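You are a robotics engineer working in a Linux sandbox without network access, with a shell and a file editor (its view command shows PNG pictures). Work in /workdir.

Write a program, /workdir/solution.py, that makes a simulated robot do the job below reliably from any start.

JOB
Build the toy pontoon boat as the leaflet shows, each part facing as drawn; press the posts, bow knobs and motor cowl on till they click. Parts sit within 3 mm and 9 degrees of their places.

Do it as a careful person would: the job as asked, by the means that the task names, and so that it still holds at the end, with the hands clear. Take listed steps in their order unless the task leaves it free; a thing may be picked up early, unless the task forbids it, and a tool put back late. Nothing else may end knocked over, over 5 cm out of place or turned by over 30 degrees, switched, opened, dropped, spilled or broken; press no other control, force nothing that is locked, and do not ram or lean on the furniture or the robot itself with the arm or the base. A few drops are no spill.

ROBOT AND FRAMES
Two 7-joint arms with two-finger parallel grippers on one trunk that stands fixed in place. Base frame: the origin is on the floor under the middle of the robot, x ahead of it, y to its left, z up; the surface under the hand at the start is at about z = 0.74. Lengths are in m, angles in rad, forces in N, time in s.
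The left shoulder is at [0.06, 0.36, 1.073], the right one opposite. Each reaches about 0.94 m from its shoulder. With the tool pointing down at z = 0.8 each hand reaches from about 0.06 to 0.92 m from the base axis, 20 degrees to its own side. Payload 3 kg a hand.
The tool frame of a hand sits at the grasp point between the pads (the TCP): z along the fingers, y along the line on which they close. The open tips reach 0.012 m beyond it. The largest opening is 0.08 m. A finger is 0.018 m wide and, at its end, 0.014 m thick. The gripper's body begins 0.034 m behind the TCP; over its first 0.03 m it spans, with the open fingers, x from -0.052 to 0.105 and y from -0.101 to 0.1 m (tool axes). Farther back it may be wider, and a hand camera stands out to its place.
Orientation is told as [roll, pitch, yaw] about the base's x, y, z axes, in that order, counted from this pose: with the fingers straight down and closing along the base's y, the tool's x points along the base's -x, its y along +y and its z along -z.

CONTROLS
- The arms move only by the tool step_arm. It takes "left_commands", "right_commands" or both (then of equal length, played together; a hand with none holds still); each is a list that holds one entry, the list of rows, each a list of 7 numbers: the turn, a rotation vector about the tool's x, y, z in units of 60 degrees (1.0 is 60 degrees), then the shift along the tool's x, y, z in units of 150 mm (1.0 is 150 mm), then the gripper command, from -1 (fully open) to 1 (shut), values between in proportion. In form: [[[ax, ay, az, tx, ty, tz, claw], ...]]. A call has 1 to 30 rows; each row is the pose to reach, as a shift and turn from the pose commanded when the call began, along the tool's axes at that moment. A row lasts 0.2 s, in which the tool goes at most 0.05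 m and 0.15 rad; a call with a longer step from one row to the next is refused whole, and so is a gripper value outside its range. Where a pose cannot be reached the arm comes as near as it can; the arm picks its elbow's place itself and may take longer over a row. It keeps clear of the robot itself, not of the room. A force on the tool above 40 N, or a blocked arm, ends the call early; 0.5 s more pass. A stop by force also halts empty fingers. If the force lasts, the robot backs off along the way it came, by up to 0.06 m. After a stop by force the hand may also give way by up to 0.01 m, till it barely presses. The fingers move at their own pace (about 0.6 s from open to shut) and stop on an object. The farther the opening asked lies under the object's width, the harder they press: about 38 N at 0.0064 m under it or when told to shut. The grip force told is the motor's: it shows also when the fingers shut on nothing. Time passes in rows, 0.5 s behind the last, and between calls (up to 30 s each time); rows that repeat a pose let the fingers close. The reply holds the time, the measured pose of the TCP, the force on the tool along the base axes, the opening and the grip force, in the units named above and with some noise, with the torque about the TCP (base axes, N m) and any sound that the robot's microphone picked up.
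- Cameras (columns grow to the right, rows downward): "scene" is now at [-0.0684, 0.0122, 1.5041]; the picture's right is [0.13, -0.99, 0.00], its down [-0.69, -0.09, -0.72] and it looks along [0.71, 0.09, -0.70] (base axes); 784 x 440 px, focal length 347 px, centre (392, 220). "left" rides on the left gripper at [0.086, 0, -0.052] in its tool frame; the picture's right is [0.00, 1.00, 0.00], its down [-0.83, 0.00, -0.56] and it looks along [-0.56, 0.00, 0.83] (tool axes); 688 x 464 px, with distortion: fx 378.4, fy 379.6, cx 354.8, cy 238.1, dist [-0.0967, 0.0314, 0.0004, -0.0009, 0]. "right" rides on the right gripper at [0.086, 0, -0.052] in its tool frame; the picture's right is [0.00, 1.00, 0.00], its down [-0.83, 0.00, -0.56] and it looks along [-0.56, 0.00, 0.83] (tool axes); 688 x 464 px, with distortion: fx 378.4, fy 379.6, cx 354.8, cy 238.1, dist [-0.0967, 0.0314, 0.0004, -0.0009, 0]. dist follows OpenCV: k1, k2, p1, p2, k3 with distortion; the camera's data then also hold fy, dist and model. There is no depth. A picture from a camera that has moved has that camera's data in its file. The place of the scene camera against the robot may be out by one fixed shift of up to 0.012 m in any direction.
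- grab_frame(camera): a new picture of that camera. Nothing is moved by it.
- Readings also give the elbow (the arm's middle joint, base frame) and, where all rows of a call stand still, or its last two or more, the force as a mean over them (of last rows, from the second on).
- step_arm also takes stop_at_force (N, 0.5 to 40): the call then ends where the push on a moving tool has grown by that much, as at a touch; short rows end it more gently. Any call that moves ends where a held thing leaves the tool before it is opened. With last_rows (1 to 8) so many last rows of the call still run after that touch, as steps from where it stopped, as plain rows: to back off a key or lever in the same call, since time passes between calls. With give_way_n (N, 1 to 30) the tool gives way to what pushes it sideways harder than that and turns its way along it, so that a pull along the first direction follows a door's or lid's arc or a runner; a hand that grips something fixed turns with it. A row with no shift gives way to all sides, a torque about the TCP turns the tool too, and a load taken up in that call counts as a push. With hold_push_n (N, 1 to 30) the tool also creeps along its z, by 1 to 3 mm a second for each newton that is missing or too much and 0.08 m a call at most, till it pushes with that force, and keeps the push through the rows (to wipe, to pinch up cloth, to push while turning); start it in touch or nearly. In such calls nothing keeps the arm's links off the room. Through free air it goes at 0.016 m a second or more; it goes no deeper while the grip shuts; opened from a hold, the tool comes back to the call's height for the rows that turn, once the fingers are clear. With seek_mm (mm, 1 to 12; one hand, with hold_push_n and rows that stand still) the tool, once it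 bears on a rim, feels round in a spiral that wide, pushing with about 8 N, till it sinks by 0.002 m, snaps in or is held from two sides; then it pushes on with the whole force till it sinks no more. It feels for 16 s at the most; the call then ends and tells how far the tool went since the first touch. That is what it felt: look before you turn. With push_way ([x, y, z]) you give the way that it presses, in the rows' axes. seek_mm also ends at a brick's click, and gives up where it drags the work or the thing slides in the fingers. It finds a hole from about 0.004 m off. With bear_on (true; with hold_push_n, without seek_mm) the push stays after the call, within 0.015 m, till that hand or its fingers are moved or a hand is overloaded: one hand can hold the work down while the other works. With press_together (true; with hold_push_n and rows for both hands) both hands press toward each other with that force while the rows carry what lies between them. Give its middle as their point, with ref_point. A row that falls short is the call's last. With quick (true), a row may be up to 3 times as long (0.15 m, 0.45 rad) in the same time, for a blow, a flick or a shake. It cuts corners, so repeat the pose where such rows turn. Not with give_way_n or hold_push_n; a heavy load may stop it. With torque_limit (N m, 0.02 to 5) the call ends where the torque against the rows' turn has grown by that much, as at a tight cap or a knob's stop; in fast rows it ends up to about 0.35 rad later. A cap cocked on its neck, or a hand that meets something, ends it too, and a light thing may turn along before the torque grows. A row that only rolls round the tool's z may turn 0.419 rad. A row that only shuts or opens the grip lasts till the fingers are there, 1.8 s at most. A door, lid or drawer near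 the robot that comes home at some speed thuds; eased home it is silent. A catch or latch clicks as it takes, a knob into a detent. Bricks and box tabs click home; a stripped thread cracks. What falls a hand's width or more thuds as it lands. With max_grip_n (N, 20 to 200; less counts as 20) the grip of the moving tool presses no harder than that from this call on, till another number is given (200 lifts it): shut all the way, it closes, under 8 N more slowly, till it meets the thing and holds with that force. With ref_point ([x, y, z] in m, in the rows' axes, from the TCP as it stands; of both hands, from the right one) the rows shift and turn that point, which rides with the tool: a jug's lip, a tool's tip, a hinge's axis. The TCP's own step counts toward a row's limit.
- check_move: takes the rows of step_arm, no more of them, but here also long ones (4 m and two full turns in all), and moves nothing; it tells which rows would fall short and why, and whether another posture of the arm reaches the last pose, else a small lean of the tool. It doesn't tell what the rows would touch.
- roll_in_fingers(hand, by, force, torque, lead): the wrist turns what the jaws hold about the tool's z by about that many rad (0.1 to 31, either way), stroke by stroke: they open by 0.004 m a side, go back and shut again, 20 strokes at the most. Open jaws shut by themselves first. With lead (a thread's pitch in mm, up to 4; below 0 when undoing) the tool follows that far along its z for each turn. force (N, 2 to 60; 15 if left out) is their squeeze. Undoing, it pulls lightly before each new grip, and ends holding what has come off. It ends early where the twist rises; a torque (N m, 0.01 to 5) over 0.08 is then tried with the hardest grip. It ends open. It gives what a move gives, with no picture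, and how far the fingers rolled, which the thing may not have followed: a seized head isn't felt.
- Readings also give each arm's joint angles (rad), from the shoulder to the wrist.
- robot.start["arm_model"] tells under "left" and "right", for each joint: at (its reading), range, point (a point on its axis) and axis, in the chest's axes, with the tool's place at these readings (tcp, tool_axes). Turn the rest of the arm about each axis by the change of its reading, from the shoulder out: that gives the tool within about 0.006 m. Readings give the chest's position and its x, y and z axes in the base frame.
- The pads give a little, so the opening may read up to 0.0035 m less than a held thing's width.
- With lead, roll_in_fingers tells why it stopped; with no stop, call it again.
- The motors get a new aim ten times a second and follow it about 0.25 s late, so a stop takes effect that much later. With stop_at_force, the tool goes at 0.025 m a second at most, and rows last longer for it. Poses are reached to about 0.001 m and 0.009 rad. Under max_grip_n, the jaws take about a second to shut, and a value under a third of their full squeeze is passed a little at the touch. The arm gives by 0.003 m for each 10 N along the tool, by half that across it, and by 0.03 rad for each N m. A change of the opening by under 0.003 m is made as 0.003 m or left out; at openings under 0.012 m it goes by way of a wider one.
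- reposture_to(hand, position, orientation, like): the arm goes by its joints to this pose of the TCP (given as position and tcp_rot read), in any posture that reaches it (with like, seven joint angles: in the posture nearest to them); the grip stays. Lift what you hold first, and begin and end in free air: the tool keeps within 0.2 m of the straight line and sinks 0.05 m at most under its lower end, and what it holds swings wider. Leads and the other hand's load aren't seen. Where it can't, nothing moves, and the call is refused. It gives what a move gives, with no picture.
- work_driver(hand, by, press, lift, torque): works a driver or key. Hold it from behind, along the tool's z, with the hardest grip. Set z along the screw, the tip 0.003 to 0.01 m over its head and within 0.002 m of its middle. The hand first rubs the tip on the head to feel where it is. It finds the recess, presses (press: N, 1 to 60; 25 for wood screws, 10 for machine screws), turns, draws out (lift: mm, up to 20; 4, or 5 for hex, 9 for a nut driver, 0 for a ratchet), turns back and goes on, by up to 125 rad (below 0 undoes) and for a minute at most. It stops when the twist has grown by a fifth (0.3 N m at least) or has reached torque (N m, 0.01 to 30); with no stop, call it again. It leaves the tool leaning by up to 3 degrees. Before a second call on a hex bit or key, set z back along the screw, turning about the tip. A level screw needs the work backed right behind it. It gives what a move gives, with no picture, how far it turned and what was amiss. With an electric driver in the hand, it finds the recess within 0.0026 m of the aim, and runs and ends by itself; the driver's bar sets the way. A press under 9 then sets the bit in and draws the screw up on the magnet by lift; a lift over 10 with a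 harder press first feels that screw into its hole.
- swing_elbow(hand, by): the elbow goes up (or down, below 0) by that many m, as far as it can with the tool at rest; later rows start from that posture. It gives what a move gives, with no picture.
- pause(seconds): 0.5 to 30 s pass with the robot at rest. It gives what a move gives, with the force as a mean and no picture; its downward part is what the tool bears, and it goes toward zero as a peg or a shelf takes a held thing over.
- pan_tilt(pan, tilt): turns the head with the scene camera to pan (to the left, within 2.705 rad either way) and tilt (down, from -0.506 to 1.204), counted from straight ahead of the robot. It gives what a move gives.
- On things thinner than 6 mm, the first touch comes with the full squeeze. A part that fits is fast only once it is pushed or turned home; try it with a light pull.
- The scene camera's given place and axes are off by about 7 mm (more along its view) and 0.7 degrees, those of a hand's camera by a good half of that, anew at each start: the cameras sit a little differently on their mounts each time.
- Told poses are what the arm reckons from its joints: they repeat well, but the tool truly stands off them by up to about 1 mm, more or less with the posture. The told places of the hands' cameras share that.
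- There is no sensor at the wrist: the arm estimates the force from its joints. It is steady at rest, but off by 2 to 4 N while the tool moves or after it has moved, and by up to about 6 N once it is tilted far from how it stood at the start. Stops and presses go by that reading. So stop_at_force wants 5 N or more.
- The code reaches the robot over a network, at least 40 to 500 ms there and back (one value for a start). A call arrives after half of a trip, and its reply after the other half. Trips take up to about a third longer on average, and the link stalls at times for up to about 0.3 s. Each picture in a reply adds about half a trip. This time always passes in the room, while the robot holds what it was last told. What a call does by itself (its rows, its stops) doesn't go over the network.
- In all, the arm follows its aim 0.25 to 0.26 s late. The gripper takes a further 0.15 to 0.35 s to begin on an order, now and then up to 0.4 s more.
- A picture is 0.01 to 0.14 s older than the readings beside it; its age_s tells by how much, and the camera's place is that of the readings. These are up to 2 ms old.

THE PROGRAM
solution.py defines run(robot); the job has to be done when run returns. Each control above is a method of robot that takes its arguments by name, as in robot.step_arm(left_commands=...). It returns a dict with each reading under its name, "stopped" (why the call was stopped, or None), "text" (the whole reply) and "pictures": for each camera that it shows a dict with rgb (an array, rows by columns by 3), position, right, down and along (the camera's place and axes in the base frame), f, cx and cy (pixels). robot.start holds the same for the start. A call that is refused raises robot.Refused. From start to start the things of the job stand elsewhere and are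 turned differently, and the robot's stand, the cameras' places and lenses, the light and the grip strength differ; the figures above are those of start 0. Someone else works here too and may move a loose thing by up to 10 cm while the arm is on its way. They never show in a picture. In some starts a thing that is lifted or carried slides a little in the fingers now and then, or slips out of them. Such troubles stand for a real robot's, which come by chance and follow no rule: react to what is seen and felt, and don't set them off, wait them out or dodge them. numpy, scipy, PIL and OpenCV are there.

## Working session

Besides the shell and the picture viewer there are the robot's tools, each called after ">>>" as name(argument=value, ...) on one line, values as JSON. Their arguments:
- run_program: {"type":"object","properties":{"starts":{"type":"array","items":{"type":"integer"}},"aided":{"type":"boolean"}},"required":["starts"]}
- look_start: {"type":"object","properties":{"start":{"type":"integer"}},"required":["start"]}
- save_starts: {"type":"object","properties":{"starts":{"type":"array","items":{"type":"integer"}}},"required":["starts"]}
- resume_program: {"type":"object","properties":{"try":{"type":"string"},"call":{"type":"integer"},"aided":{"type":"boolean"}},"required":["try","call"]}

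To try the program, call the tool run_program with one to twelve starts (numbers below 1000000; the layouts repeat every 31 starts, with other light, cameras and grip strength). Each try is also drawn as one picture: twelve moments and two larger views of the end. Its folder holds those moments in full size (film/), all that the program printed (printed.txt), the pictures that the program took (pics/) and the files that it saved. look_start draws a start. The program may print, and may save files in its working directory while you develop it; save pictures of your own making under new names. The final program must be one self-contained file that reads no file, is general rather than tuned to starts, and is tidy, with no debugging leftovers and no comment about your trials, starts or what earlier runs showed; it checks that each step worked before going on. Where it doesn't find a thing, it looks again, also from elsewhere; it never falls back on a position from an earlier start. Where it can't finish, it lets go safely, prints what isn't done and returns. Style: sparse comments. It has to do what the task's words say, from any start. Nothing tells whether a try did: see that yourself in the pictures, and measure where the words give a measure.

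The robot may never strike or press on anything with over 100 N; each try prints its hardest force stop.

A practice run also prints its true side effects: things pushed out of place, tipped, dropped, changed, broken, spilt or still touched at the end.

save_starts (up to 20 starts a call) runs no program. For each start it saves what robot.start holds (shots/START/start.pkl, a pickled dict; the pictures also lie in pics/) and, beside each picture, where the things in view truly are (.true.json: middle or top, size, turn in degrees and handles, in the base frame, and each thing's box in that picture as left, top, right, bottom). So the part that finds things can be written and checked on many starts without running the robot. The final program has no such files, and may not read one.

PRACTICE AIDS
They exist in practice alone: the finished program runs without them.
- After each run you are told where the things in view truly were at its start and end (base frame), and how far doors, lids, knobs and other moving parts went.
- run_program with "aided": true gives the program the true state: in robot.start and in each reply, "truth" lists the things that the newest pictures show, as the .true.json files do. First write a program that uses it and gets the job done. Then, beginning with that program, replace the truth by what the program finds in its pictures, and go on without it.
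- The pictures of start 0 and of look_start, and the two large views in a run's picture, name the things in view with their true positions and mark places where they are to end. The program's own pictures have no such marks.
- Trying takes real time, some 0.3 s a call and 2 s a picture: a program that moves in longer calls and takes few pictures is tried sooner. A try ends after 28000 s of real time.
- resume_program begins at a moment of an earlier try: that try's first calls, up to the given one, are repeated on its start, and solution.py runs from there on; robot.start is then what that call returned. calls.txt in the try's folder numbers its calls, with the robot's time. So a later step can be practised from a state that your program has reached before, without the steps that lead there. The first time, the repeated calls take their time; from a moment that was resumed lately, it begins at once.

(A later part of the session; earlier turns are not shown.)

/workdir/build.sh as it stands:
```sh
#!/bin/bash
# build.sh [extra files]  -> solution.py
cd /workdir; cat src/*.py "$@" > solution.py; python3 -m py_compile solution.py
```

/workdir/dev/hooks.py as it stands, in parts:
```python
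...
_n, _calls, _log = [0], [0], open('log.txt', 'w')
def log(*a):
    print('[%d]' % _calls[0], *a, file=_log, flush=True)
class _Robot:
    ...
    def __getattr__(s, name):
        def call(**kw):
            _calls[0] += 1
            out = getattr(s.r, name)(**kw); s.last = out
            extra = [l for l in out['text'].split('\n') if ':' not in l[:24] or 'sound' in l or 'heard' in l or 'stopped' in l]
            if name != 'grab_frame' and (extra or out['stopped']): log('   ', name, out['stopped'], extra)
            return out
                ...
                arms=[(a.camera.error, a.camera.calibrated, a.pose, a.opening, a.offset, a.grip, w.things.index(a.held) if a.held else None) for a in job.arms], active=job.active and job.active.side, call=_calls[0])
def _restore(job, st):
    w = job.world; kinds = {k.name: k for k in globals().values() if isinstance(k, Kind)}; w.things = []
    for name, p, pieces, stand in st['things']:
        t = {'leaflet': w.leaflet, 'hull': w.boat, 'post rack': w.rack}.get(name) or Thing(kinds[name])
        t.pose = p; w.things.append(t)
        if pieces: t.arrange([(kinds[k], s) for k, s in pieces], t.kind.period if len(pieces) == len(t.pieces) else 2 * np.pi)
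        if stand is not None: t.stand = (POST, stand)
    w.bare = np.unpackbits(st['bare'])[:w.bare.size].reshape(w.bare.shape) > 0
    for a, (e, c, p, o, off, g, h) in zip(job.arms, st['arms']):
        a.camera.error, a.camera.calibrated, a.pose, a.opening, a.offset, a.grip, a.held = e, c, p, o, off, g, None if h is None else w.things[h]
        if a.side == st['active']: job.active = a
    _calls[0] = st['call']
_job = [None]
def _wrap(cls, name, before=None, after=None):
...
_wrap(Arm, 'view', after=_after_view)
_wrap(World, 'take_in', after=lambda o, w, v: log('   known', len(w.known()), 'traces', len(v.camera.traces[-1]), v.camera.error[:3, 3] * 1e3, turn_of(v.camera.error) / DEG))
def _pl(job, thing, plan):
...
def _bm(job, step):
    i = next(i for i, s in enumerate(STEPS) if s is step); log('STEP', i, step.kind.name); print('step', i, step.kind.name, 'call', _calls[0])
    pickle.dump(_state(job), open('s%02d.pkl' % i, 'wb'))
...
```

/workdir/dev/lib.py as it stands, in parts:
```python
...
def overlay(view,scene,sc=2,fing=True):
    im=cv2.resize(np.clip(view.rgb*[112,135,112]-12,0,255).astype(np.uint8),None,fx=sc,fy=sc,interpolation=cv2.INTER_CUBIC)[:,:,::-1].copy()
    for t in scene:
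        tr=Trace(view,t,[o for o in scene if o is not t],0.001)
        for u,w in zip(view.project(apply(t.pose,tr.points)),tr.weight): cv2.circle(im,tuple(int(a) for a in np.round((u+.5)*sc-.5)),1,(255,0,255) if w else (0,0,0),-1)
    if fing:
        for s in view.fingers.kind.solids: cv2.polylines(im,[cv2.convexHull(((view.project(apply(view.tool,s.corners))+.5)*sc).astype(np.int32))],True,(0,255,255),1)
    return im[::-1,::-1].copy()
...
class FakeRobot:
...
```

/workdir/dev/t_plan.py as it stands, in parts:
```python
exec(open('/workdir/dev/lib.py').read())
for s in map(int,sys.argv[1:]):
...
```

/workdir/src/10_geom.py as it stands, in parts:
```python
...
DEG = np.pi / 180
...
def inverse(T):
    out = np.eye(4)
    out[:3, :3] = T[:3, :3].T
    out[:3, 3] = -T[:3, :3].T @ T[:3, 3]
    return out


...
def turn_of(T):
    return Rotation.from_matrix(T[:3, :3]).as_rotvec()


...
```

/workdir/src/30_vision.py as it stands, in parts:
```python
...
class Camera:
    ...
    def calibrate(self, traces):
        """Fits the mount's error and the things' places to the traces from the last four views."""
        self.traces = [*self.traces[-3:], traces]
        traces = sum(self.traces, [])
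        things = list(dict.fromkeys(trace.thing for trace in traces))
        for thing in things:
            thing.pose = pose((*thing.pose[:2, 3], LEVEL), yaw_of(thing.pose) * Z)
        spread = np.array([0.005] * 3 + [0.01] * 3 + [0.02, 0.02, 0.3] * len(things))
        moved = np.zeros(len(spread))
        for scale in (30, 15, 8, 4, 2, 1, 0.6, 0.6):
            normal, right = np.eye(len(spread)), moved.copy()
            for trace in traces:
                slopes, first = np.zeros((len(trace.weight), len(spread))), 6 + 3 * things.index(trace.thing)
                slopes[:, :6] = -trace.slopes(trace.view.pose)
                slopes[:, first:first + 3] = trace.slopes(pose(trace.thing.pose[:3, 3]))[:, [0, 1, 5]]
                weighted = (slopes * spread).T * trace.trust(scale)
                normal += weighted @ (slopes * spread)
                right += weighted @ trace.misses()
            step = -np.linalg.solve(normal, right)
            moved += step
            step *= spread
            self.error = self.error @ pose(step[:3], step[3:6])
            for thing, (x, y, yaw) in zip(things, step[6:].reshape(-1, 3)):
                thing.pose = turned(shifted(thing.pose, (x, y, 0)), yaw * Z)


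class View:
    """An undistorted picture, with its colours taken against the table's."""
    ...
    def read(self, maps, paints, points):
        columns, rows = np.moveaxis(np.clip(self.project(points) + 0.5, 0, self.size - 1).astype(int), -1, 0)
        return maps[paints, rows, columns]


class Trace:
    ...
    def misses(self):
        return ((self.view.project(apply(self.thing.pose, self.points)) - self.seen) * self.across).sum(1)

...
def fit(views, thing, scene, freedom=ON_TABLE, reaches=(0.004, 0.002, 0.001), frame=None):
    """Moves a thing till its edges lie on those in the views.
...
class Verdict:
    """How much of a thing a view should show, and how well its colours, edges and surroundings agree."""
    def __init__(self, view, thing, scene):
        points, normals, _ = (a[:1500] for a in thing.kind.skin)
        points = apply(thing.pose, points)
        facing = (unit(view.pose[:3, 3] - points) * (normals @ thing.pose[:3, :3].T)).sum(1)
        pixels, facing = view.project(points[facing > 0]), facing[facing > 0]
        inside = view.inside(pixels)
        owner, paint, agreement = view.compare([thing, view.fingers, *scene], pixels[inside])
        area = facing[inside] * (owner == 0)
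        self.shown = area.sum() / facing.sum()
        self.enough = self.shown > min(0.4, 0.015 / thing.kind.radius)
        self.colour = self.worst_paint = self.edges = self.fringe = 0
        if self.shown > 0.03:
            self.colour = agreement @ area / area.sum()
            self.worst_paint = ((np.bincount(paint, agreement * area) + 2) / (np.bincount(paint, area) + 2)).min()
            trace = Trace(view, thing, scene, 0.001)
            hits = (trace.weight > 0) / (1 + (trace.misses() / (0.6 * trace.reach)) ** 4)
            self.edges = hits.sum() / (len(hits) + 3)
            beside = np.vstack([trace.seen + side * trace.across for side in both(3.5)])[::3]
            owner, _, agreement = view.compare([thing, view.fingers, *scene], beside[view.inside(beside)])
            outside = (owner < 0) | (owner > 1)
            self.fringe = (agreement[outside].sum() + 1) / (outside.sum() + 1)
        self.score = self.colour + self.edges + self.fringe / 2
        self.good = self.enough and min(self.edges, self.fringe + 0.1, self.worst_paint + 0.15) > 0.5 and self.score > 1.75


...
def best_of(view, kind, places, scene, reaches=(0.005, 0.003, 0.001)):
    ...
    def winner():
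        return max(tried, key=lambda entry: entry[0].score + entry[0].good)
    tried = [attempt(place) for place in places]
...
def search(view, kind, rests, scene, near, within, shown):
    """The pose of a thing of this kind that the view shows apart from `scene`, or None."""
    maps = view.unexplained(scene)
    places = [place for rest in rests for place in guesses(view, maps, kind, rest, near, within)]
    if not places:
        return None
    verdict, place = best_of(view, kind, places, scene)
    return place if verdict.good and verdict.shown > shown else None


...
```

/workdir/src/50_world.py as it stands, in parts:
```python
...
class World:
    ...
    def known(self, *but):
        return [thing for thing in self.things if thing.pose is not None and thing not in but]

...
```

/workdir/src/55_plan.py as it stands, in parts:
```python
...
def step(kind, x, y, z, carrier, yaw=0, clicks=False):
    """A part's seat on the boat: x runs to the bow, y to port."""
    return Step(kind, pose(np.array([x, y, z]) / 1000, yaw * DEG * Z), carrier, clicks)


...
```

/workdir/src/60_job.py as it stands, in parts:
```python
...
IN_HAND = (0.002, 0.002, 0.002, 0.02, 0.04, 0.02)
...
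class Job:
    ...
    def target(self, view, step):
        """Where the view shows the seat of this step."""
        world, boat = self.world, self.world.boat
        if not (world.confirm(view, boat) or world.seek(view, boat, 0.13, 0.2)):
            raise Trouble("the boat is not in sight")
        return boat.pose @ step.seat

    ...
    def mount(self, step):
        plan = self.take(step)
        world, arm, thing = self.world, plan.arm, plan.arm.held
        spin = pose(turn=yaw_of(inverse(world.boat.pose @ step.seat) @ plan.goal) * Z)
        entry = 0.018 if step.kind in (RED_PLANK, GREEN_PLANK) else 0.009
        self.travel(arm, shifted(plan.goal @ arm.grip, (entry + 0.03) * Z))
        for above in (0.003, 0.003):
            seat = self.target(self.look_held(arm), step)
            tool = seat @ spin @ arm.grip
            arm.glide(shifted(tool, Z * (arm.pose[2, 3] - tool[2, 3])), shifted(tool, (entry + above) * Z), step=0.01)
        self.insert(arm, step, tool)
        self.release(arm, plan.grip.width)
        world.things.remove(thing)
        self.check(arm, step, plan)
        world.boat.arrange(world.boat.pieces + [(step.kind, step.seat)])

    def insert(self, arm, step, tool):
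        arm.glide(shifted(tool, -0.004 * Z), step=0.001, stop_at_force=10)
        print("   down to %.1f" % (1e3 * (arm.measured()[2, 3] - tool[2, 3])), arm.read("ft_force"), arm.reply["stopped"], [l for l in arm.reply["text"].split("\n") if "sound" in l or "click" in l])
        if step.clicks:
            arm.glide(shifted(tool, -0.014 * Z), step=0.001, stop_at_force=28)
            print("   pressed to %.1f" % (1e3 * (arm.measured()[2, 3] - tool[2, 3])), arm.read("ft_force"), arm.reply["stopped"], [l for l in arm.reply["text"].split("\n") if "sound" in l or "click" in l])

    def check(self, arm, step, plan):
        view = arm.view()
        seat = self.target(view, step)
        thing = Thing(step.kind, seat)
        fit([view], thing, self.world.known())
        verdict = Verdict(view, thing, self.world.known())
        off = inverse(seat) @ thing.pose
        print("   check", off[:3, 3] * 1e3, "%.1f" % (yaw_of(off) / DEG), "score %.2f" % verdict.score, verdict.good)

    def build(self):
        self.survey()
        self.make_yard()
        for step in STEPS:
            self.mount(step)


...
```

```bash
cd /workdir && cut -c1-210 runs/011_start0/log.txt; head -30 runs/011_start0/calls.txt | cut -c1-160
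```

```text
[1]     step_arm None ["right joints allow a turn about the tool's z of: [2.443, -3.142]"]
[2]     step_arm None ["left joints allow a turn about the tool's z of: [4.189, -1.396]"]
[3] view 1 left [ 620.   151.2 1060.1] q [ 0.13  0.02  0.24  2.2  -0.25  0.58  0.56] w 80.0 cpu 1
[3]    known 6 traces 5 [ 0.38  4.5  -3.18] [0.23 0.04 0.04]
[4]     step_arm None ["left joints allow a turn about the tool's z of: [3.316, -2.269]"]
[5] view 2 left [ 597.7  520.2 1041.1] q [-0.18  0.11 -0.1   2.   -0.02  1.11 -0.27] w 80.0 cpu 6
[5]    known 10 traces 5 [-0.04  4.35 -3.58] [ 0.24 -0.15 -0.15]
[6]     step_arm None ["left joints allow a turn about the tool's z of: [4.712, -1.222]"]
[7] view 3 left [ 640.9  619.9 1018.8] q [-0.18  0.33 -0.26  1.78  0.09  1.06  0.91] w 80.0 cpu 9
[7]    known 10 traces 1 [ 4.23  5.04 -1.97] [ 0.13 -0.22 -0.22]
[8]     step_arm None ["left joints allow a turn about the tool's z of: [5.76, -0.698]"]
[9] view 4 left [682.1 299.7 910.5] q [ 0.19  0.42 -0.1   1.93  0.05  0.79  1.46] w 80.0 cpu 11
[9]    known 10 traces 5 [ 3.32  4.59 -2.15] [ 0.03 -0.05 -0.24]
[10]     step_arm None ["left joints allow a turn about the tool's z of: [4.189, -2.618]"]
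[11] view 5 left [679.4 300.9 909.8] q [-0.03  0.42  0.13  1.94 -0.08  0.79  0.07] w 80.0 cpu 13
[11]    known 10 traces 4 [ 3.32  4.49 -1.98] [ 0.01 -0.06 -0.27]
[12]     step_arm None ["left joints allow a turn about the tool's z of: [2.793, -3.665]"]
[13] view 6 left [680.6 299.8 909.9] q [-0.25  0.45  0.37  1.93 -0.21  0.81 -1.34] w 80.0 cpu 15
[13]    known 12 traces 5 [ 2.74  4.51 -1.98] [ 0.01  0.06 -0.34]
[14]     step_arm None ["left joints allow a turn about the tool's z of: [1.222, -5.585]"]
[15] view 7 left [680.7 300.2 910.1] q [-0.49  0.51  0.63  1.92 -0.41  0.84 -2.69] w 80.0 cpu 16
[15]    known 12 traces 4 [ 0.72  4.36 -1.95] [-0.02  0.83 -1.43]
[16]     step_arm None ["left joints allow a turn about the tool's z of: [2.967, -2.618]"]
[17]     step_arm None ["left joints allow a turn about the tool's z of: [3.142, -2.618]"]
[18]     step_arm None ["right joints allow a turn about the tool's z of: [1.396, -4.363]"]
[19] view 8 right [ 640.1 -119.3 1039.8] q [ 0.23  0.13  0.18  2.1  -0.32  0.59  0.65] w 80.0 cpu 18
[19]    known 14 traces 7 [-0.31  0.78  0.09] [0.28 0.1  0.16]
[20]     step_arm None ["right joints allow a turn about the tool's z of: [1.745, -4.014]"]
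[21] view 9 right [ 599.9 -159.8 1000.6] q [0.14 0.27 0.2  1.87 0.02 1.2  0.33] w 80.0 cpu 20
[21]    known 18 traces 11 [-0.89  0.67 -0.77] [0.27 0.16 0.02]
[22]     step_arm None ["right joints allow a turn about the tool's z of: [1.047, -5.585]"]
[23] view 10 right [ 720.3 -170.2  910.1] q [ 0.29  0.59 -0.02  1.65  0.02  0.9   1.49] w 80.0 cpu 21
[23]    known 18 traces 9 [-2.58  1.33 -0.59] [ 0.32  0.18 -0.01]
[24]     step_arm None ["right joints allow a turn about the tool's z of: [2.443, -4.189]"]
[25] view 11 right [ 720.4 -170.8  909.8] q [ 0.09  0.61  0.23  1.63 -0.17  0.92  0.12] w 80.0 cpu 21
[25]    known 18 traces 8 [-2.11  1.06 -0.64] [ 0.27  0.14 -0.01]
[26]     step_arm None ["right joints allow a turn about the tool's z of: [4.014, -2.618]"]
[27] view 12 right [ 720.4 -170.5  910.4] q [-0.12  0.65  0.48  1.63 -0.35  0.94 -1.26] w 80.0 cpu 22
[27]    known 18 traces 9 [-2.24  0.93 -0.17] [ 0.26  0.15 -0.07]
[28]     step_arm None ["right joints allow a turn about the tool's z of: [5.411, -1.222]"]
[29] view 13 right [ 720.3 -169.4  909.9] q [-0.3   0.73  0.72  1.62 -0.56  0.99 -2.64] w 80.0 cpu 22
[29]    known 18 traces 8 [-3.41  0.98  0.1 ] [ 0.29  0.56 -0.67]
[29] pick canopy left at [648. 256. 740.] yaw 10 cost 1.21 lean 0 open 40 grip [ 0.  0. 20.] to [600. 750. 740.] 90
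[30]     step_arm None ["right joints allow a turn about the tool's z of: [2.793, -2.793]"]
[31]     step_arm None ["right joints allow a turn about the tool's z of: [2.618, -3.142]"]
[32]     step_arm None ["left joints allow a turn about the tool's z of: [4.712, -2.269]"]
[33] view 14 left [646.7 255.2 849.9] q [-0.25  0.51  0.43  2.04 -0.34  0.67  0.57] w 40.0 cpu 24
[34]     step_arm None ["left joints allow a turn about the tool's z of: [4.712, -2.269]"]
[35]     step_arm None ["left joints allow a turn about the tool's z of: [4.712, -2.269]"]
[36] view 15 left [647.5 256.8 795.8] q [-0.2   0.62  0.36  2.02 -0.4   0.56  0.61] w 40.0 cpu 24
[37]     step_arm None ["left joints allow a turn about the tool's z of: [4.712, -2.269]"]
[38]     step_arm None ["left joints allow a turn about the tool's z of: [4.712, -2.269]"]
[39]     step_arm None ["left joints allow a turn about the tool's z of: [4.712, -2.269]"]
[40]     step_arm None ["left joints allow a turn about the tool's z of: [4.712, -2.269]"]
[41]     step_arm None ["left joints allow a turn about the tool's z of: [4.712, -2.269]"]
[41]    picked True w 23.4 [ 1.1  1.5 -2. ]
[42]     step_arm None ["left joints allow a turn about the tool's z of: [5.061, -1.571]"]
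[43] view 16 left [599.7 749.6 798.6] q [-0.66  0.73  0.04  1.73 -0.04  0.68  0.96] w 23.4 cpu 25
[43]    in hand moved [-0.31  0.19  0.06] [-0.05 -0.33 -0.07] c0.93 p0.84 e0.89 f0.57 sh0.76
[44]     step_arm None ["left joints allow a turn about the tool's z of: [5.061, -1.571]"]
[45]     step_arm None ["left joints allow a turn about the tool's z of: [5.061, -1.571]"]
[46]     step_arm None ["left joints allow a turn about the tool's z of: [5.061, -1.571]"]
[47]     step_arm None ["left joints allow a turn about the tool's z of: [5.061, -1.571]"]
[48]     step_arm None ["left joints allow a turn about the tool's z of: [5.061, -1.571]"]
[48] pick hull left at [822. 169. 740.] yaw -94 cost 1.40 lean 0 open 34 grip [ -7. -12.  38.] to [690. 265. 740.] -5
[49]     step_arm None ["left joints allow a turn about the tool's z of: [2.793, -4.014]"]
[50]     step_arm None ["left joints allow a turn about the tool's z of: [1.047, -5.061]"]
[51] view 17 left [814.5 178.8 868. ] q [-0.21  1.17  0.85  1.03 -0.82  1.24 -2.66] w 32.3 cpu 25
[52]     step_arm None ["left joints allow a turn about the tool's z of: [1.047, -5.061]"]
[53]     step_arm None ["left joints allow a turn about the tool's z of: [1.047, -5.061]"]
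[54] view 18 left [809.8 176.  813.5] q [-0.2   1.24  0.81  1.04 -0.84  1.16 -2.66] w 32.3 cpu 26
[55]     step_arm None ["left joints allow a turn about the tool's z of: [1.047, -5.061]"]
[56]     step_arm None ["left joints allow a turn about the tool's z of: [1.047, -5.061]"]
[57]     step_arm None ["left joints allow a turn about the tool's z of: [1.047, -5.061]"]
[58]     step_arm None ["left joints allow a turn about the tool's z of: [1.047, -5.061]"]
[59]     step_arm None ["left joints allow a turn about the tool's z of: [1.047, -5.061]"]
[59]    picked True w 17.9 [ 1.1  0.3 -3.8]
[60]     step_arm None ["left joints allow a turn about the tool's z of: [2.793, -4.189]"]
[61] view 19 left [681.2 254.4 817.9] q [-0.48  0.77  0.7   1.86 -0.7   0.77 -1.05] w 17.9 cpu 26
[61]    in hand moved [ 0.21  0.56 -1.91] [-0.67 -1.13 -1.73] c0.90 p0.87 e0.79 f0.89 sh0.35
[62]     step_arm None ["left joints allow a turn about the tool's z of: [2.793, -4.189]"]
[63]     step_arm stopped in row 9 (left hand): the force on the tool changed by as much as was asked; the commanded pose now lies on the row's line, as far along as the tool got ["left joints allow a turn abou
[64]     step_arm None ["left joints allow a turn about the tool's z of: [2.793, -4.189]"]
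[65]     step_arm None ["left joints allow a turn about the tool's z of: [2.793, -4.189]"]
[66]     step_arm None ["left joints allow a turn about the tool's z of: [2.793, -4.189]"]
[66] STEP 0 middle plank
[66] pick middle plank left at [702. 399. 740.] yaw -2 cost 1.13 lean 0 open 65 grip [50.  0. 15.] to [690. 265. 778.] -5
[67]     step_arm None ["left joints allow a turn about the tool's z of: [4.014, -2.618]"]
[68] view 20 left [751.8 395.5 844.3] q [-0.38  0.76  0.39  1.6  -0.36  0.85  0.11] w 64.6 cpu 27
[69]     step_arm None ["left joints allow a turn about the tool's z of: [4.014, -2.618]"]
[70]     step_arm None ["left joints allow a turn about the tool's z of: [4.014, -2.618]"]
[71] view 21 left [757.1 399.5 790.6] q [-0.35  0.87  0.35  1.55 -0.38  0.78  0.12] w 64.6 cpu 27
[72]     step_arm None ["left joints allow a turn about the tool's z of: [4.014, -2.618]"]
[73]     step_arm None ["left joints allow a turn about the tool's z of: [4.014, -2.618]"]
[74]     step_arm None ["left joints allow a turn about the tool's z of: [4.014, -2.618]"]
[75]     step_arm None ["left joints allow a turn about the tool's z of: [4.014, -2.618]"]
[76]     step_arm None ["left joints allow a turn about the tool's z of: [4.014, -2.618]"]
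[76]    picked True w 48.3 [ 2.8 -0.7 -2.8]
[77]     step_arm None ["left joints allow a turn about the tool's z of: [4.189, -2.443]"]
[78] view 22 left [739.5 260.5 831.9] q [-0.21  0.78  0.43  1.62 -0.41  0.83  0.29] w 48.0 cpu 28
[78]    in hand moved [ 0.13 -0.01  1.18] [-0.84 -2.5  -0.9 ] c0.68 p0.68 e0.93 f0.93 sh0.45
[78]    seat [689.37 263.33 778.  ] -4.88 held off [ 0.76  0.94 35.72] c0.92 p0.82 e0.71 f0.97 sh0.19
[79]     step_arm None ["left joints allow a turn about the tool's z of: [4.189, -2.443]"]
[80] view 23 left [739.6 258.9 806.6] q [-0.21  0.84  0.42  1.58 -0.4   0.84  0.26] w 48.0 cpu 29
[80]    in hand moved [ 0.6   0.04 -0.35] [ 0.07 -0.17  0.01] c0.72 p0.73 e0.80 f0.91 sh0.45
[80]    seat [689.59 263.36 778.  ] -4.91 held off [-0.49 -0.03 12.41] c0.88 p0.81 e0.78 f0.96 sh0.24
[81]     step_arm None ["left joints allow a turn about the tool's z of: [4.189, -2.443]"]
[82]     step_arm None ["left joints allow a turn about the tool's z of: [4.189, -2.443]"]
[83]     step_arm None ["left joints allow a turn about the tool's z of: [4.189, -2.443]"]
[84]     step_arm None ["left joints allow a turn about the tool's z of: [4.189, -2.443]"]
[85]     step_arm None ["left joints allow a turn about the tool's z of: [4.189, -2.443]"]
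[86] view 24 left [740.2 259.1 859.9] q [-0.22  0.75  0.44  1.59 -0.35  0.93  0.24] w 57.0 cpu 29
1 3.3 s step_arm
2 5.4 s step_arm
3 5.7 s grab_frame
4 14.8 s step_arm
5 15.1 s grab_frame
6 21.6 s step_arm
7 21.9 s grab_frame
8 26.6 s step_arm
9 26.9 s grab_frame
10 32.4 s step_arm
11 32.6 s grab_frame
12 37.8 s step_arm
13 38.0 s grab_frame
14 43.2 s step_arm
15 43.4 s grab_frame
16 50.7 s step_arm
17 51.9 s step_arm
18 55.6 s step_arm
19 55.9 s grab_frame
20 59.7 s step_arm
21 60.0 s grab_frame
22 64.6 s step_arm
23 64.9 s grab_frame
24 68.9 s step_arm
25 69.1 s grab_frame
26 73.1 s step_arm
27 73.4 s grab_frame
28 77.5 s step_arm
29 77.7 s grab_frame
30 84.7 s step_arm
```

View /workdir/runs/011_start0/film.png

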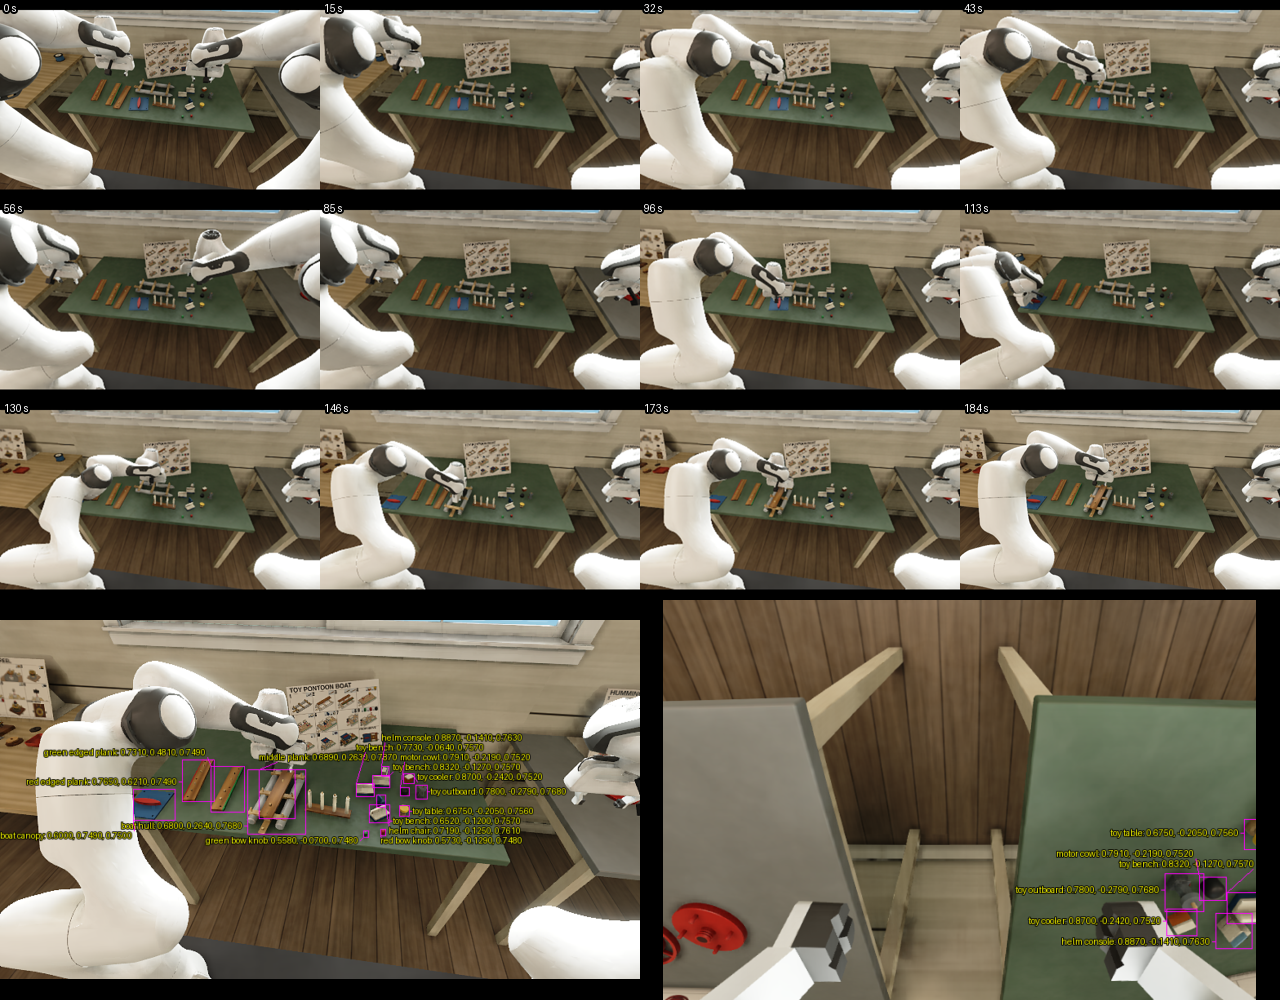

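```bash
cd /workdir && python3 - <<'EOF'
v=open('src/30_vision.py').read()
v=v.replace('''        """Fits the mount's error and the things' places to the traces from the last four views."""
        self.traces = [*self.traces[-3:], traces]
        traces = sum(self.traces, [])
''','''        """Fits the mount's error and the things' places to these traces and to the earlier ones that still hold."""
        traces = self.traces = traces + [trace for trace in self.traces if len(trace.weight) and
                                         np.median(np.abs(trace.misses())) < 20]
''')
open('src/30_vision.py','w').write(v)
j=open('src/60_job.py').read()
j=j.replace('''        world.things.remove(thing)
        self.check(arm, step, plan)
''','''        thing.pose = seat
        self.check(arm, step, thing)
        world.things.remove(thing)
''')
a=j.index('    def check('); b=j.index('    def build(')
j=j[:a]+'''    def check(self, arm, step, thing):
        view = arm.view()
        seat = thing.pose = self.target(view, step)
        scene = self.world.known(thing)
        fit([view], thing, scene, (0.001, 0.001, 0.01, 0.02, 0.02, 0.1))
        verdict = Verdict(view, thing, scene)
        off = inverse(seat) @ thing.pose
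        log("   check", off[:3, 3] * 1e3, turn_of(off) / DEG, "score %.2f" % verdict.score, verdict.good)

'''+j[b:]
j=j.replace('print("   down','log("   down').replace('print("   pressed','log("   pressed').replace(''', arm.reply["stopped"], [l for l in arm.reply["text"].split("\\n") if "sound" in l or "click" in l])''',')')
open('src/60_job.py','w').write(j)
h=open('dev/hooks.py').read()
h=h.replace('''if ':' not in l[:24] or 'sound' in l or 'heard' in l or 'stopped' in l]''','''if (':' not in l[:24] or 'sound' in l or 'heard' in l) and 'joints allow' not in l and not l.startswith('stopped')]''').replace("log('   ', name, out['stopped'], extra)","log('   ', name, (out['stopped'] or '')[:70], extra)")
h=h.replace("'traces', len(v.camera.traces[-1])","'traces', len(v.camera.traces)").replace("; print('step', i, step.kind.name, 'call', _calls[0])","")
open('dev/hooks.py','w').write(h)
EOF
./build.sh dev/hooks.py && echo ok
```

```text
ok
```

>>> run_program(starts=[0])

```text
start 0: the program ran to its end; ended at 164 s after 77 calls; force stops 0; side effects: boat middle is still touched; picture: runs/012_start0/film.png
truly, at the start (base frame, m): boat hull middle [0.82, 0.175, 0.768], turned -95.0 degrees; middle plank middle [0.706, 0.401, 0.749], turned -4.0 degrees; red edged plank middle [0.765, 0.621, 0.749], turned 7.0 degrees; green edged plank middle [0.731, 0.481, 0.749], turned 2.0 degrees; toy bench middle [0.652, -0.12, 0.757], turned -54.0 degrees; toy bench middle [0.773, -0.064, 0.757], turned -87.0 degrees; toy bench middle [0.832, -0.127, 0.757], turned -89.0 degrees; helm console middle [0.887, -0.141, 0.763], turned -104.0 degrees; helm chair middle [0.719, -0.125, 0.761], turned -59.0 degrees; toy table middle [0.675, -0.205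, 0.756], turned -92.0 degrees; toy cooler middle [0.87, -0.242, 0.752], turned -52.0 degrees; toy outboard middle [0.78, -0.279, 0.768], turned -99.0 degrees; boat canopy middle [0.646, 0.255, 0.75], turned 8.0 degrees; motor cowl middle [0.791, -0.219, 0.752], turned -56.0 degrees; red bow knob middle [0.573, -0.129, 0.748], turned -122.0 degrees; green bow knob middle [0.558, -0.07, 0.748], turned -73.0 degrees
truly, at the end (base frame, m): boat hull middle [0.68, 0.27, 0.768], turned -5.0 degrees; middle plank middle [0.688, 0.269, 0.826], turned -5.0 degrees; red edged plank middle [0.684, 0.631, 0.749], turned 7.0 degrees; green edged plank middle [0.731, 0.481, 0.749], turned 2.0 degrees; toy bench middle [0.652, -0.12, 0.757], turned -54.0 degrees; toy bench middle [0.773, -0.064, 0.757], turned -87.0 degrees; toy bench middle [0.832, -0.127, 0.757], turned -89.0 degrees; helm console middle [0.887, -0.141, 0.763], turned -104.0 degrees; helm chair middle [0.719, -0.125, 0.761], turned -59.0 degrees; toy table middle [0.675, -0.205, 0.756], turned -92.0 degrees; toy cooler middle [0.87, -0.242, 0.752], turned -52.0 degrees; toy outboard middle [0.78, -0.279, 0.768], turned -99.0 degrees; boat canopy middle [0.6, 0.748, 0.75], turned -90.0 degrees; motor cowl middle [0.791, -0.219, 0.752], turned -56.0 degrees; red bow knob middle [0.573, -0.129, 0.748], turned -122.0 degrees; green bow knob middle [0.558, -0.07, 0.748], turned -73.0 degrees
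not done: the middle plank has slipped
```

```bash
cd /workdir && grep -v "view" runs/012_start0/log.txt | cut -c1-170; cat >> dev/lib.py <<'EOF'
_h=open('/workdir/dev/hooks.py').read(); _calls=[0]; exec(_h[_h.index('def _restore'):_h.index('_job = [None]')])
def load(run,n):
    d=pickle.load(open(glob.glob(f'/workdir/runs/{run:03d}_*/v{n:03d}.pkl')[0] if isinstance(run,int) else f'/workdir/runs/{run}/v{n:03d}.pkl','rb'))
    job=Job(FakeRobot(0)); _restore(job,d['state']); arm=job.left if d['side']=='left' else job.right
    pic=dict(d['pic']); pic['rgb']=cv2.imdecode(pic['rgb'],1); return job,arm,View(pic,arm.camera,d['width'])
def vs(v): return 'sh%.2f c%.2f p%.2f e%.2f f%.2f s%.2f %s'%(v.shown,v.colour,v.worst_paint,v.edges,v.fringe,v.score,v.good)
def sheet(ims,cols=2):
    while len(ims)%cols: ims.append(np.zeros_like(ims[0]))
    cv2.imwrite('/workdir/tmp/m.png',np.vstack([np.hstack(ims[i:i+cols]) for i in range(0,len(ims),cols)]))
EOF
cat > dev/show.py <<'EOF'
# show.py RUN scale n n n ... (negative n: no overlay)
exec(open('/workdir/dev/lib.py').read())
run=sys.argv[1]; run=int(run) if run.isdigit() else run; ims=[]
for n in map(int,sys.argv[3:]):
    job,arm,v=load(run,abs(n)); ims.append(overlay(v,job.world.known(job.world.leaflet) if n>0 else [],float(sys.argv[2]),n>0)); cv2.putText(ims[-1],str(abs(n)),(5,20),0,.7,(0,255,255),2)
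sheet(ims,1 if len(ims)==1 else 2 if len(ims)<5 else 3)
EOF
cat > /tmp/t5.py <<'EOF'
exec(open('/workdir/dev/lib.py').read())
job,arm,v=load(12,22); t=arm.held; sc=job.world.known(t); a=overlay(v,[],1,False)
print(vs(Verdict(v,t,sc))); p=t.pose; fit([v],t,sc,IN_HAND,frame=v.tool); d=inverse(p)@t.pose; print(d[:3,3]*1e3,turn_of(d)/DEG,vs(Verdict(v,t,sc)))
sheet([a,overlay(v,[t,job.world.boat],1)])
EOF
python3 /tmp/t5.py
```

```text
[3]    known 6 traces 5 [ 0.31  4.46 -3.15] [0.22 0.05 0.08]
[5]    known 10 traces 10 [ 1.22  4.13 -3.83] [ 0.24 -0.14 -0.17]
[7]    known 10 traces 11 [ 4.31  5.07 -1.93] [ 0.12 -0.22 -0.26]
[9]    known 10 traces 15 [ 3.42  4.6  -2.01] [ 0.01 -0.07 -0.28]
[11]    known 10 traces 19 [ 3.38  4.49 -2.12] [ 0.01 -0.07 -0.28]
[13]    known 11 traces 23 [ 3.11  4.57 -2.13] [ 0.01 -0.03 -0.28]
[15]    known 11 traces 27 [ 3.07  4.41 -2.09] [-0.02 -0.01 -0.25]
[19]    known 13 traces 7 [-0.24  0.87 -0.01] [0.28 0.07 0.15]
[21]    known 18 traces 18 [-0.69  0.9  -0.79] [0.28 0.12 0.01]
[23]    known 18 traces 26 [-2.27  0.82 -0.58] [ 0.25  0.17 -0.01]
[25]    known 18 traces 34 [-1.75  0.98 -0.59] [ 0.25  0.08 -0.02]
[27]    known 18 traces 43 [-2.1   1.15 -0.45] [ 0.3   0.11 -0.04]
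[29]    known 18 traces 51 [-2.14  1.03 -0.45] [ 0.28  0.1  -0.04]
[29] pick canopy left at [647. 257. 740.] yaw 8 cost 1.17 lean 0 open 40 grip [ 0.  0. 20.] to [600. 750. 740.] -90
[41]    picked True w 23.4 [ 1.2 -1.1 -2.1]
[43]    in hand moved [ 0.82  0.31 -0.73] [ 0.   -0.28  0.15] c0.89 p0.86 e0.92 f0.75 sh0.76
[48] pick hull left at [820. 167. 740.] yaw -95 cost 1.35 lean 0 open 34 grip [ -7. -12.  38.] to [690. 270. 740.] -5
[58]    picked True w 17.9 [ 1.3  0.1 -3.7]
[60]    in hand moved [0.19 0.45 0.79] [-0.06 -0.2   0.06] c0.90 p0.86 e0.68 f0.87 sh0.39
[65] STEP 0 middle plank
[65] pick middle plank left at [707. 402. 740.] yaw -4 cost 1.06 lean 0 open 65 grip [30.  0. 15.] to [690. 270. 778.] -5
[75]    picked True w 48.3 [1.9 0.4 0.2]
sh0.47 c0.59 p0.37 e0.92 f0.98 s2.00 True
[0.449 0.203 0.213] [-0.089 -0.092  0.356] sh0.47 c0.58 p0.34 e0.97 f0.97 s2.04 False
```

View /workdir/tmp/m.png

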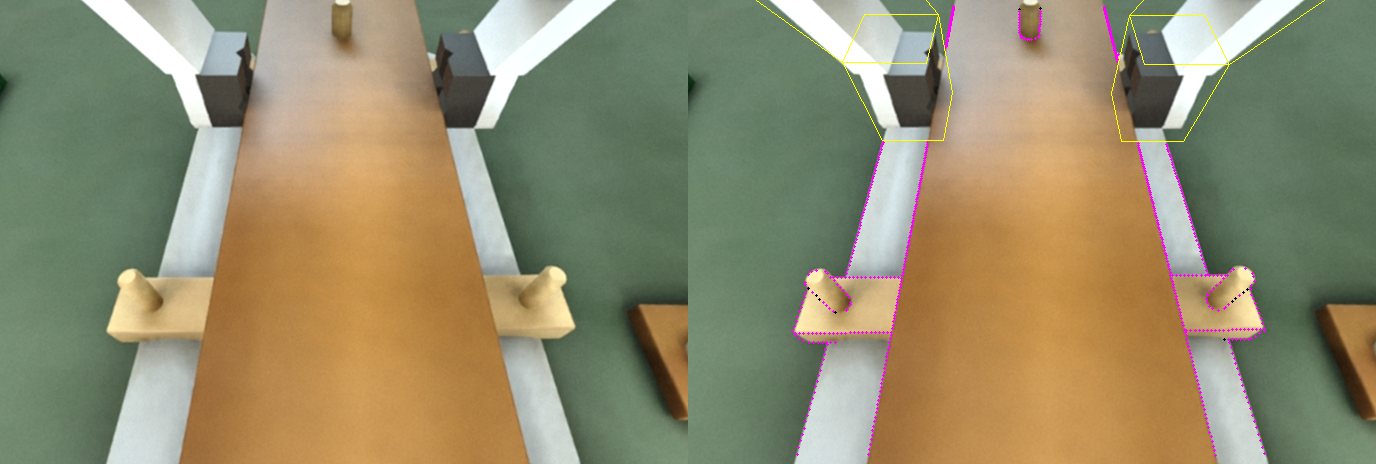

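```bash
cd /workdir && python3 - <<'EOF'
v=open('src/30_vision.py').read()
v=v.replace('''        self.good = self.enough and min(self.edges, self.fringe + 0.1, self.worst_paint + 0.15) > 0.5 and self.score > 1.75
''','''        self.good = self.enough and self.edges > 0.5 and self.fringe > 0.4 and self.score > 1.75
        self.sure = self.good and self.worst_paint > 0.35
''').replace('entry[0].score + entry[0].good)','entry[0].score + entry[0].sure)').replace('return place if verdict.good and verdict.shown','return place if verdict.sure and verdict.shown')
open('src/30_vision.py','w').write(v)
EOF
./build.sh dev/hooks.py && echo ok
```

```text
ok
```

>>> run_program(starts=[0])

```text
start 0: the program ran to its end; ended at 424 s after 215 calls; force stops 0; side effects: boat table is still touched; picture: runs/013_start0/film.png
truly, at the start (base frame, m): boat hull middle [0.82, 0.175, 0.768], turned -95.0 degrees; middle plank middle [0.706, 0.401, 0.749], turned -4.0 degrees; red edged plank middle [0.765, 0.621, 0.749], turned 7.0 degrees; green edged plank middle [0.731, 0.481, 0.749], turned 2.0 degrees; toy bench middle [0.652, -0.12, 0.757], turned -54.0 degrees; toy bench middle [0.773, -0.064, 0.757], turned -87.0 degrees; toy bench middle [0.832, -0.127, 0.757], turned -89.0 degrees; helm console middle [0.887, -0.141, 0.763], turned -104.0 degrees; helm chair middle [0.719, -0.125, 0.761], turned -59.0 degrees; toy table middle [0.675, -0.205, 0.756], turned -92.0 degrees; toy cooler middle [0.87, -0.242, 0.752], turned -52.0 degrees; toy outboard middle [0.78, -0.279, 0.768], turned -99.0 degrees; boat canopy middle [0.646, 0.255, 0.75], turned 8.0 degrees; motor cowl middle [0.791, -0.219, 0.752], turned -56.0 degrees; red bow knob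 middle [0.573, -0.129, 0.748], turned -122.0 degrees; green bow knob middle [0.558, -0.07, 0.748], turned -73.0 degrees
truly, at the end (base frame, m): boat hull middle [0.681, 0.269, 0.768], turned -5.0 degrees; middle plank middle [0.689, 0.268, 0.787], turned -5.0 degrees; red edged plank middle [0.693, 0.318, 0.787], turned -5.0 degrees; green edged plank middle [0.685, 0.219, 0.787], turned -5.0 degrees; toy bench middle [0.652, -0.12, 0.757], turned -54.0 degrees; toy bench middle [0.773, -0.064, 0.757], turned -87.0 degrees; toy bench middle [0.832, -0.127, 0.757], turned -89.0 degrees; helm console middle [0.887, -0.141, 0.763], turned -104.0 degrees; helm chair middle [0.719, -0.125, 0.761], turned -59.0 degrees; toy table middle [0.744, 0.264, 0.843], turned -98.0 degrees; toy outboard middle [0.689, -0.33, 0.768], turned 119.0 degrees; boat canopy middle [0.594, 0.748, 0.75], turned 90.0 degrees; motor cowl middle [0.791, -0.219, 0.752], turned -56.0 degrees; red bow knob middle [0.573, -0.129, 0.748], turned -122.0 degrees; green bow knob middle [0.558, -0.07, 0.748], turned -73.0 degrees; canopy post middle [0.661, 0.138, 0.79], turned -96.0 degrees
not done: the toy table has slipped
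```

```bash
cd /workdir; sed -n '/STEP 0/,$p' runs/013_start0/log.txt | grep -v "view" | cut -c1-170; N=$(ls runs/013_start0/v*.pkl | wc -l); echo $N; python3 dev/show.py 13 0.9 $((N-5)) $((N-4)) $((N-3)) $((N-2)) $((N-1)) $N
```

```text
[66] STEP 0 middle plank
[66] pick middle plank left at [707. 402. 740.] yaw -4 cost 1.06 lean 0 open 65 grip [30.  0. 15.] to [690. 270. 778.] -5
[76]    picked True w 48.0 [ 2.5  0.8 -1.1]
[78]    in hand moved [0.   0.26 0.78] [ 0.21  0.12 -0.17] c0.58 p0.38 e0.96 f0.98 sh0.47
[78]    seat [690.05 269.66 778.  ] -4.88 held off [ 0.12  0.78 39.48] c0.95 p0.88 e0.85 f0.94 sh0.17
[80]    in hand moved [ 0.18  0.01 -0.22] [0.03 0.05 0.01] c0.63 p0.40 e0.84 f0.84 sh0.47
[80]    seat [689.98 269.84 778.  ] -4.97 held off [ 0.33  0.26 11.97] c0.89 p0.86 e0.87 f0.98 sh0.26
[82]    down to -0.5 [-1.7 -0.1  8.1]
[86]    seat [689.52 269.35 778.  ] -5.01 held off None c0.90 p0.90 e0.79 f0.57 sh0.47
[86]    check [ 0.07 -0.26  0.46] [-0.11  0.03 -0.07] score 1.94 False
[86] STEP 1 red edged plank
[86] pick red edged plank left at [766. 623. 740.] yaw 7 cost 0.00 lean 0 open 65 grip [ 0.  0. 15.] to [694. 319. 785.] -5
[96]    picked True w 48.6 [ 2.1  0.3 -2.2]
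[98]    in hand moved [-0.31  0.31 -0.96] [-0.59 -0.27  0.3 ] c0.60 p0.55 e0.84 f1.00 sh0.51
[98]    seat [693.9  319.17 778.  ] -5.10 held off [ 0.9   0.42 55.06] c0.96 p0.80 e0.78 f0.93 sh0.24
[100]    in hand moved [ 0.1   0.   -0.09] [ 0.09  0.05 -0.02] c0.66 p0.60 e0.84 f1.00 sh0.51
[100]    seat [693.98 319.27 778.  ] -5.20 held off [-0.3  -0.45 21.6 ] c0.93 p0.93 e0.87 f1.00 sh0.23
[102]     step_arm stopped in row 20 (left hand): the force on the tool changed by as muc []
[102]    down to 7.1 [1.4 0.3 0.7]
[106]    seat [694.59 318.8  778.  ] -5.24 held off None c0.94 p0.60 e0.73 f0.91 sh0.42
[106]    check [-0.85  0.43  0.97] [0.33 0.14 0.07] score 2.23 True
[106] STEP 2 green edged plank
[106] pick green edged plank left at [732. 483. 740.] yaw 2 cost 0.01 lean 10 open 65 grip [ 0.    0.   16.38] to [685. 219. 785.] -5
[116]    picked True w 48.6 [ 2.6 -1.1 -0.6]
[118]    in hand moved [ 0.1   0.29 -0.22] [ 2.57 -0.62  0.71] c0.76 p0.72 e0.95 f1.00 sh0.51
[118]    seat [685.73 219.54 778.  ] -4.93 held off [ 1.16 -1.6  53.85] c0.92 p0.58 e0.91 f1.00 sh0.38
[120]    in hand moved [ 0.02 -0.03 -0.02] [-0.33  0.27 -0.01] c0.80 p0.76 e0.92 f1.00 sh0.51
[120]    seat [685.63 219.69 778.  ] -4.84 held off [-0.25  0.35 21.25] c0.85 p0.59 e0.91 f1.00 sh0.29
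[122]     step_arm stopped in row 22 (left hand): the force on the tool changed by as muc []
[122]    down to 6.0 [ 1.8  1.7 -2.1]
[126]    seat [685.89 220.16 778.  ] -4.91 held off None c0.93 p0.51 e0.85 f0.90 sh0.52
[126]    check [ 0.07 -0.38  0.51] [-0.59  0.13 -0.05] score 2.35 True
[126] STEP 3 cooler
[126] pick outboard right at [ 781. -279.  740.] yaw -99 cost 1.12 lean 0 open 46 grip [ 0.  0. 43.] to [ 690. -330.  740.] 120
[137]    picked True w 28.5 [ 0.  -0.7 -1.5]
[140]    in hand moved [ 1.79  0.22 -1.3 ] [ 0.08 -1.42 -1.2 ] c0.80 p0.71 e0.73 f0.95 sh0.96
[145] pick cooler right at [ 870. -242.  740.] yaw 129 cost 1.82 lean 20 open 49 grip [ 0.    0.   21.35] to [ 545. -230.  740.] 90
[155]    picked True w 32.6 [ 1.1 -0.7 -1.4]
[157]    in hand moved [0.17 0.5  0.26] [-0.11  0.02  0.29] c0.88 p0.75 e0.99 f0.71 sh0.99
[162] pick cooler left at [ 545. -230.  740.] yaw 90 cost 0.00 lean 0 open 49 grip [ 0.  0. 19.] to [610. 277. 787.] -5
[173]    picked True w 33.0 [ 2.9 -0.7 -0.8]
[175]    in hand moved [ 0.77  0.3  -1.11] [-0.41  0.24 -0.81] c0.94 p0.91 e0.92 f0.98 sh0.98
[175]    seat [610.64 276.38 786.8 ] -5.02 held off [ 0.66  1.85 39.57] c0.93 p0.54 e0.91 f0.47 sh0.62
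[177]    in hand moved [ 0.    0.04 -0.  ] [ 0.38 -0.02  0.78] c0.94 p0.91 e0.85 f0.82 sh0.98
[177]    seat [610.52 276.47 786.8 ] -5.03 held off [ 0.54 -0.15 11.92] c0.92 p0.62 e0.89 f0.62 sh0.45
[179]     step_arm stopped in row 16 (left hand): the force on the tool changed by as muc []
[179]    down to 1.1 [ 2.5  1.  -0.9]
[183]    seat [610.64 276.42 786.8 ] -4.98 held off None c0.94 p0.50 e0.82 f0.66 sh0.72
[183]    check [0.12 0.5  1.47] [-0.46 -0.13 -0.26] score 2.17 True
[183] STEP 4 toy table
[183] pick toy table right at [ 676. -204.  740.] yaw 1 cost 1.08 lean 0 open 48 grip [ 0.  0. 28.] to [ 550. -230.  740.] 30
[194]    picked True w 30.7 [ 0.3 -1.6 -1.1]
[196]    in hand moved [-1.22  0.31  0.19] [ 0.35 -0.07  0.  ] c0.71 p0.67 e0.81 f0.96 sh0.97
[198]     step_arm stopped in row 9 (right hand): the force on the tool changed by as muc []
[201] pick toy table left at [ 550. -230.  740.] yaw 30 cost 0.00 lean 0 open 48 grip [ 0.  0. 28.] to [748. 264. 787.] -5
[212]    picked True w 30.7 [ 2.9 -0.4 -1.4]
51
```

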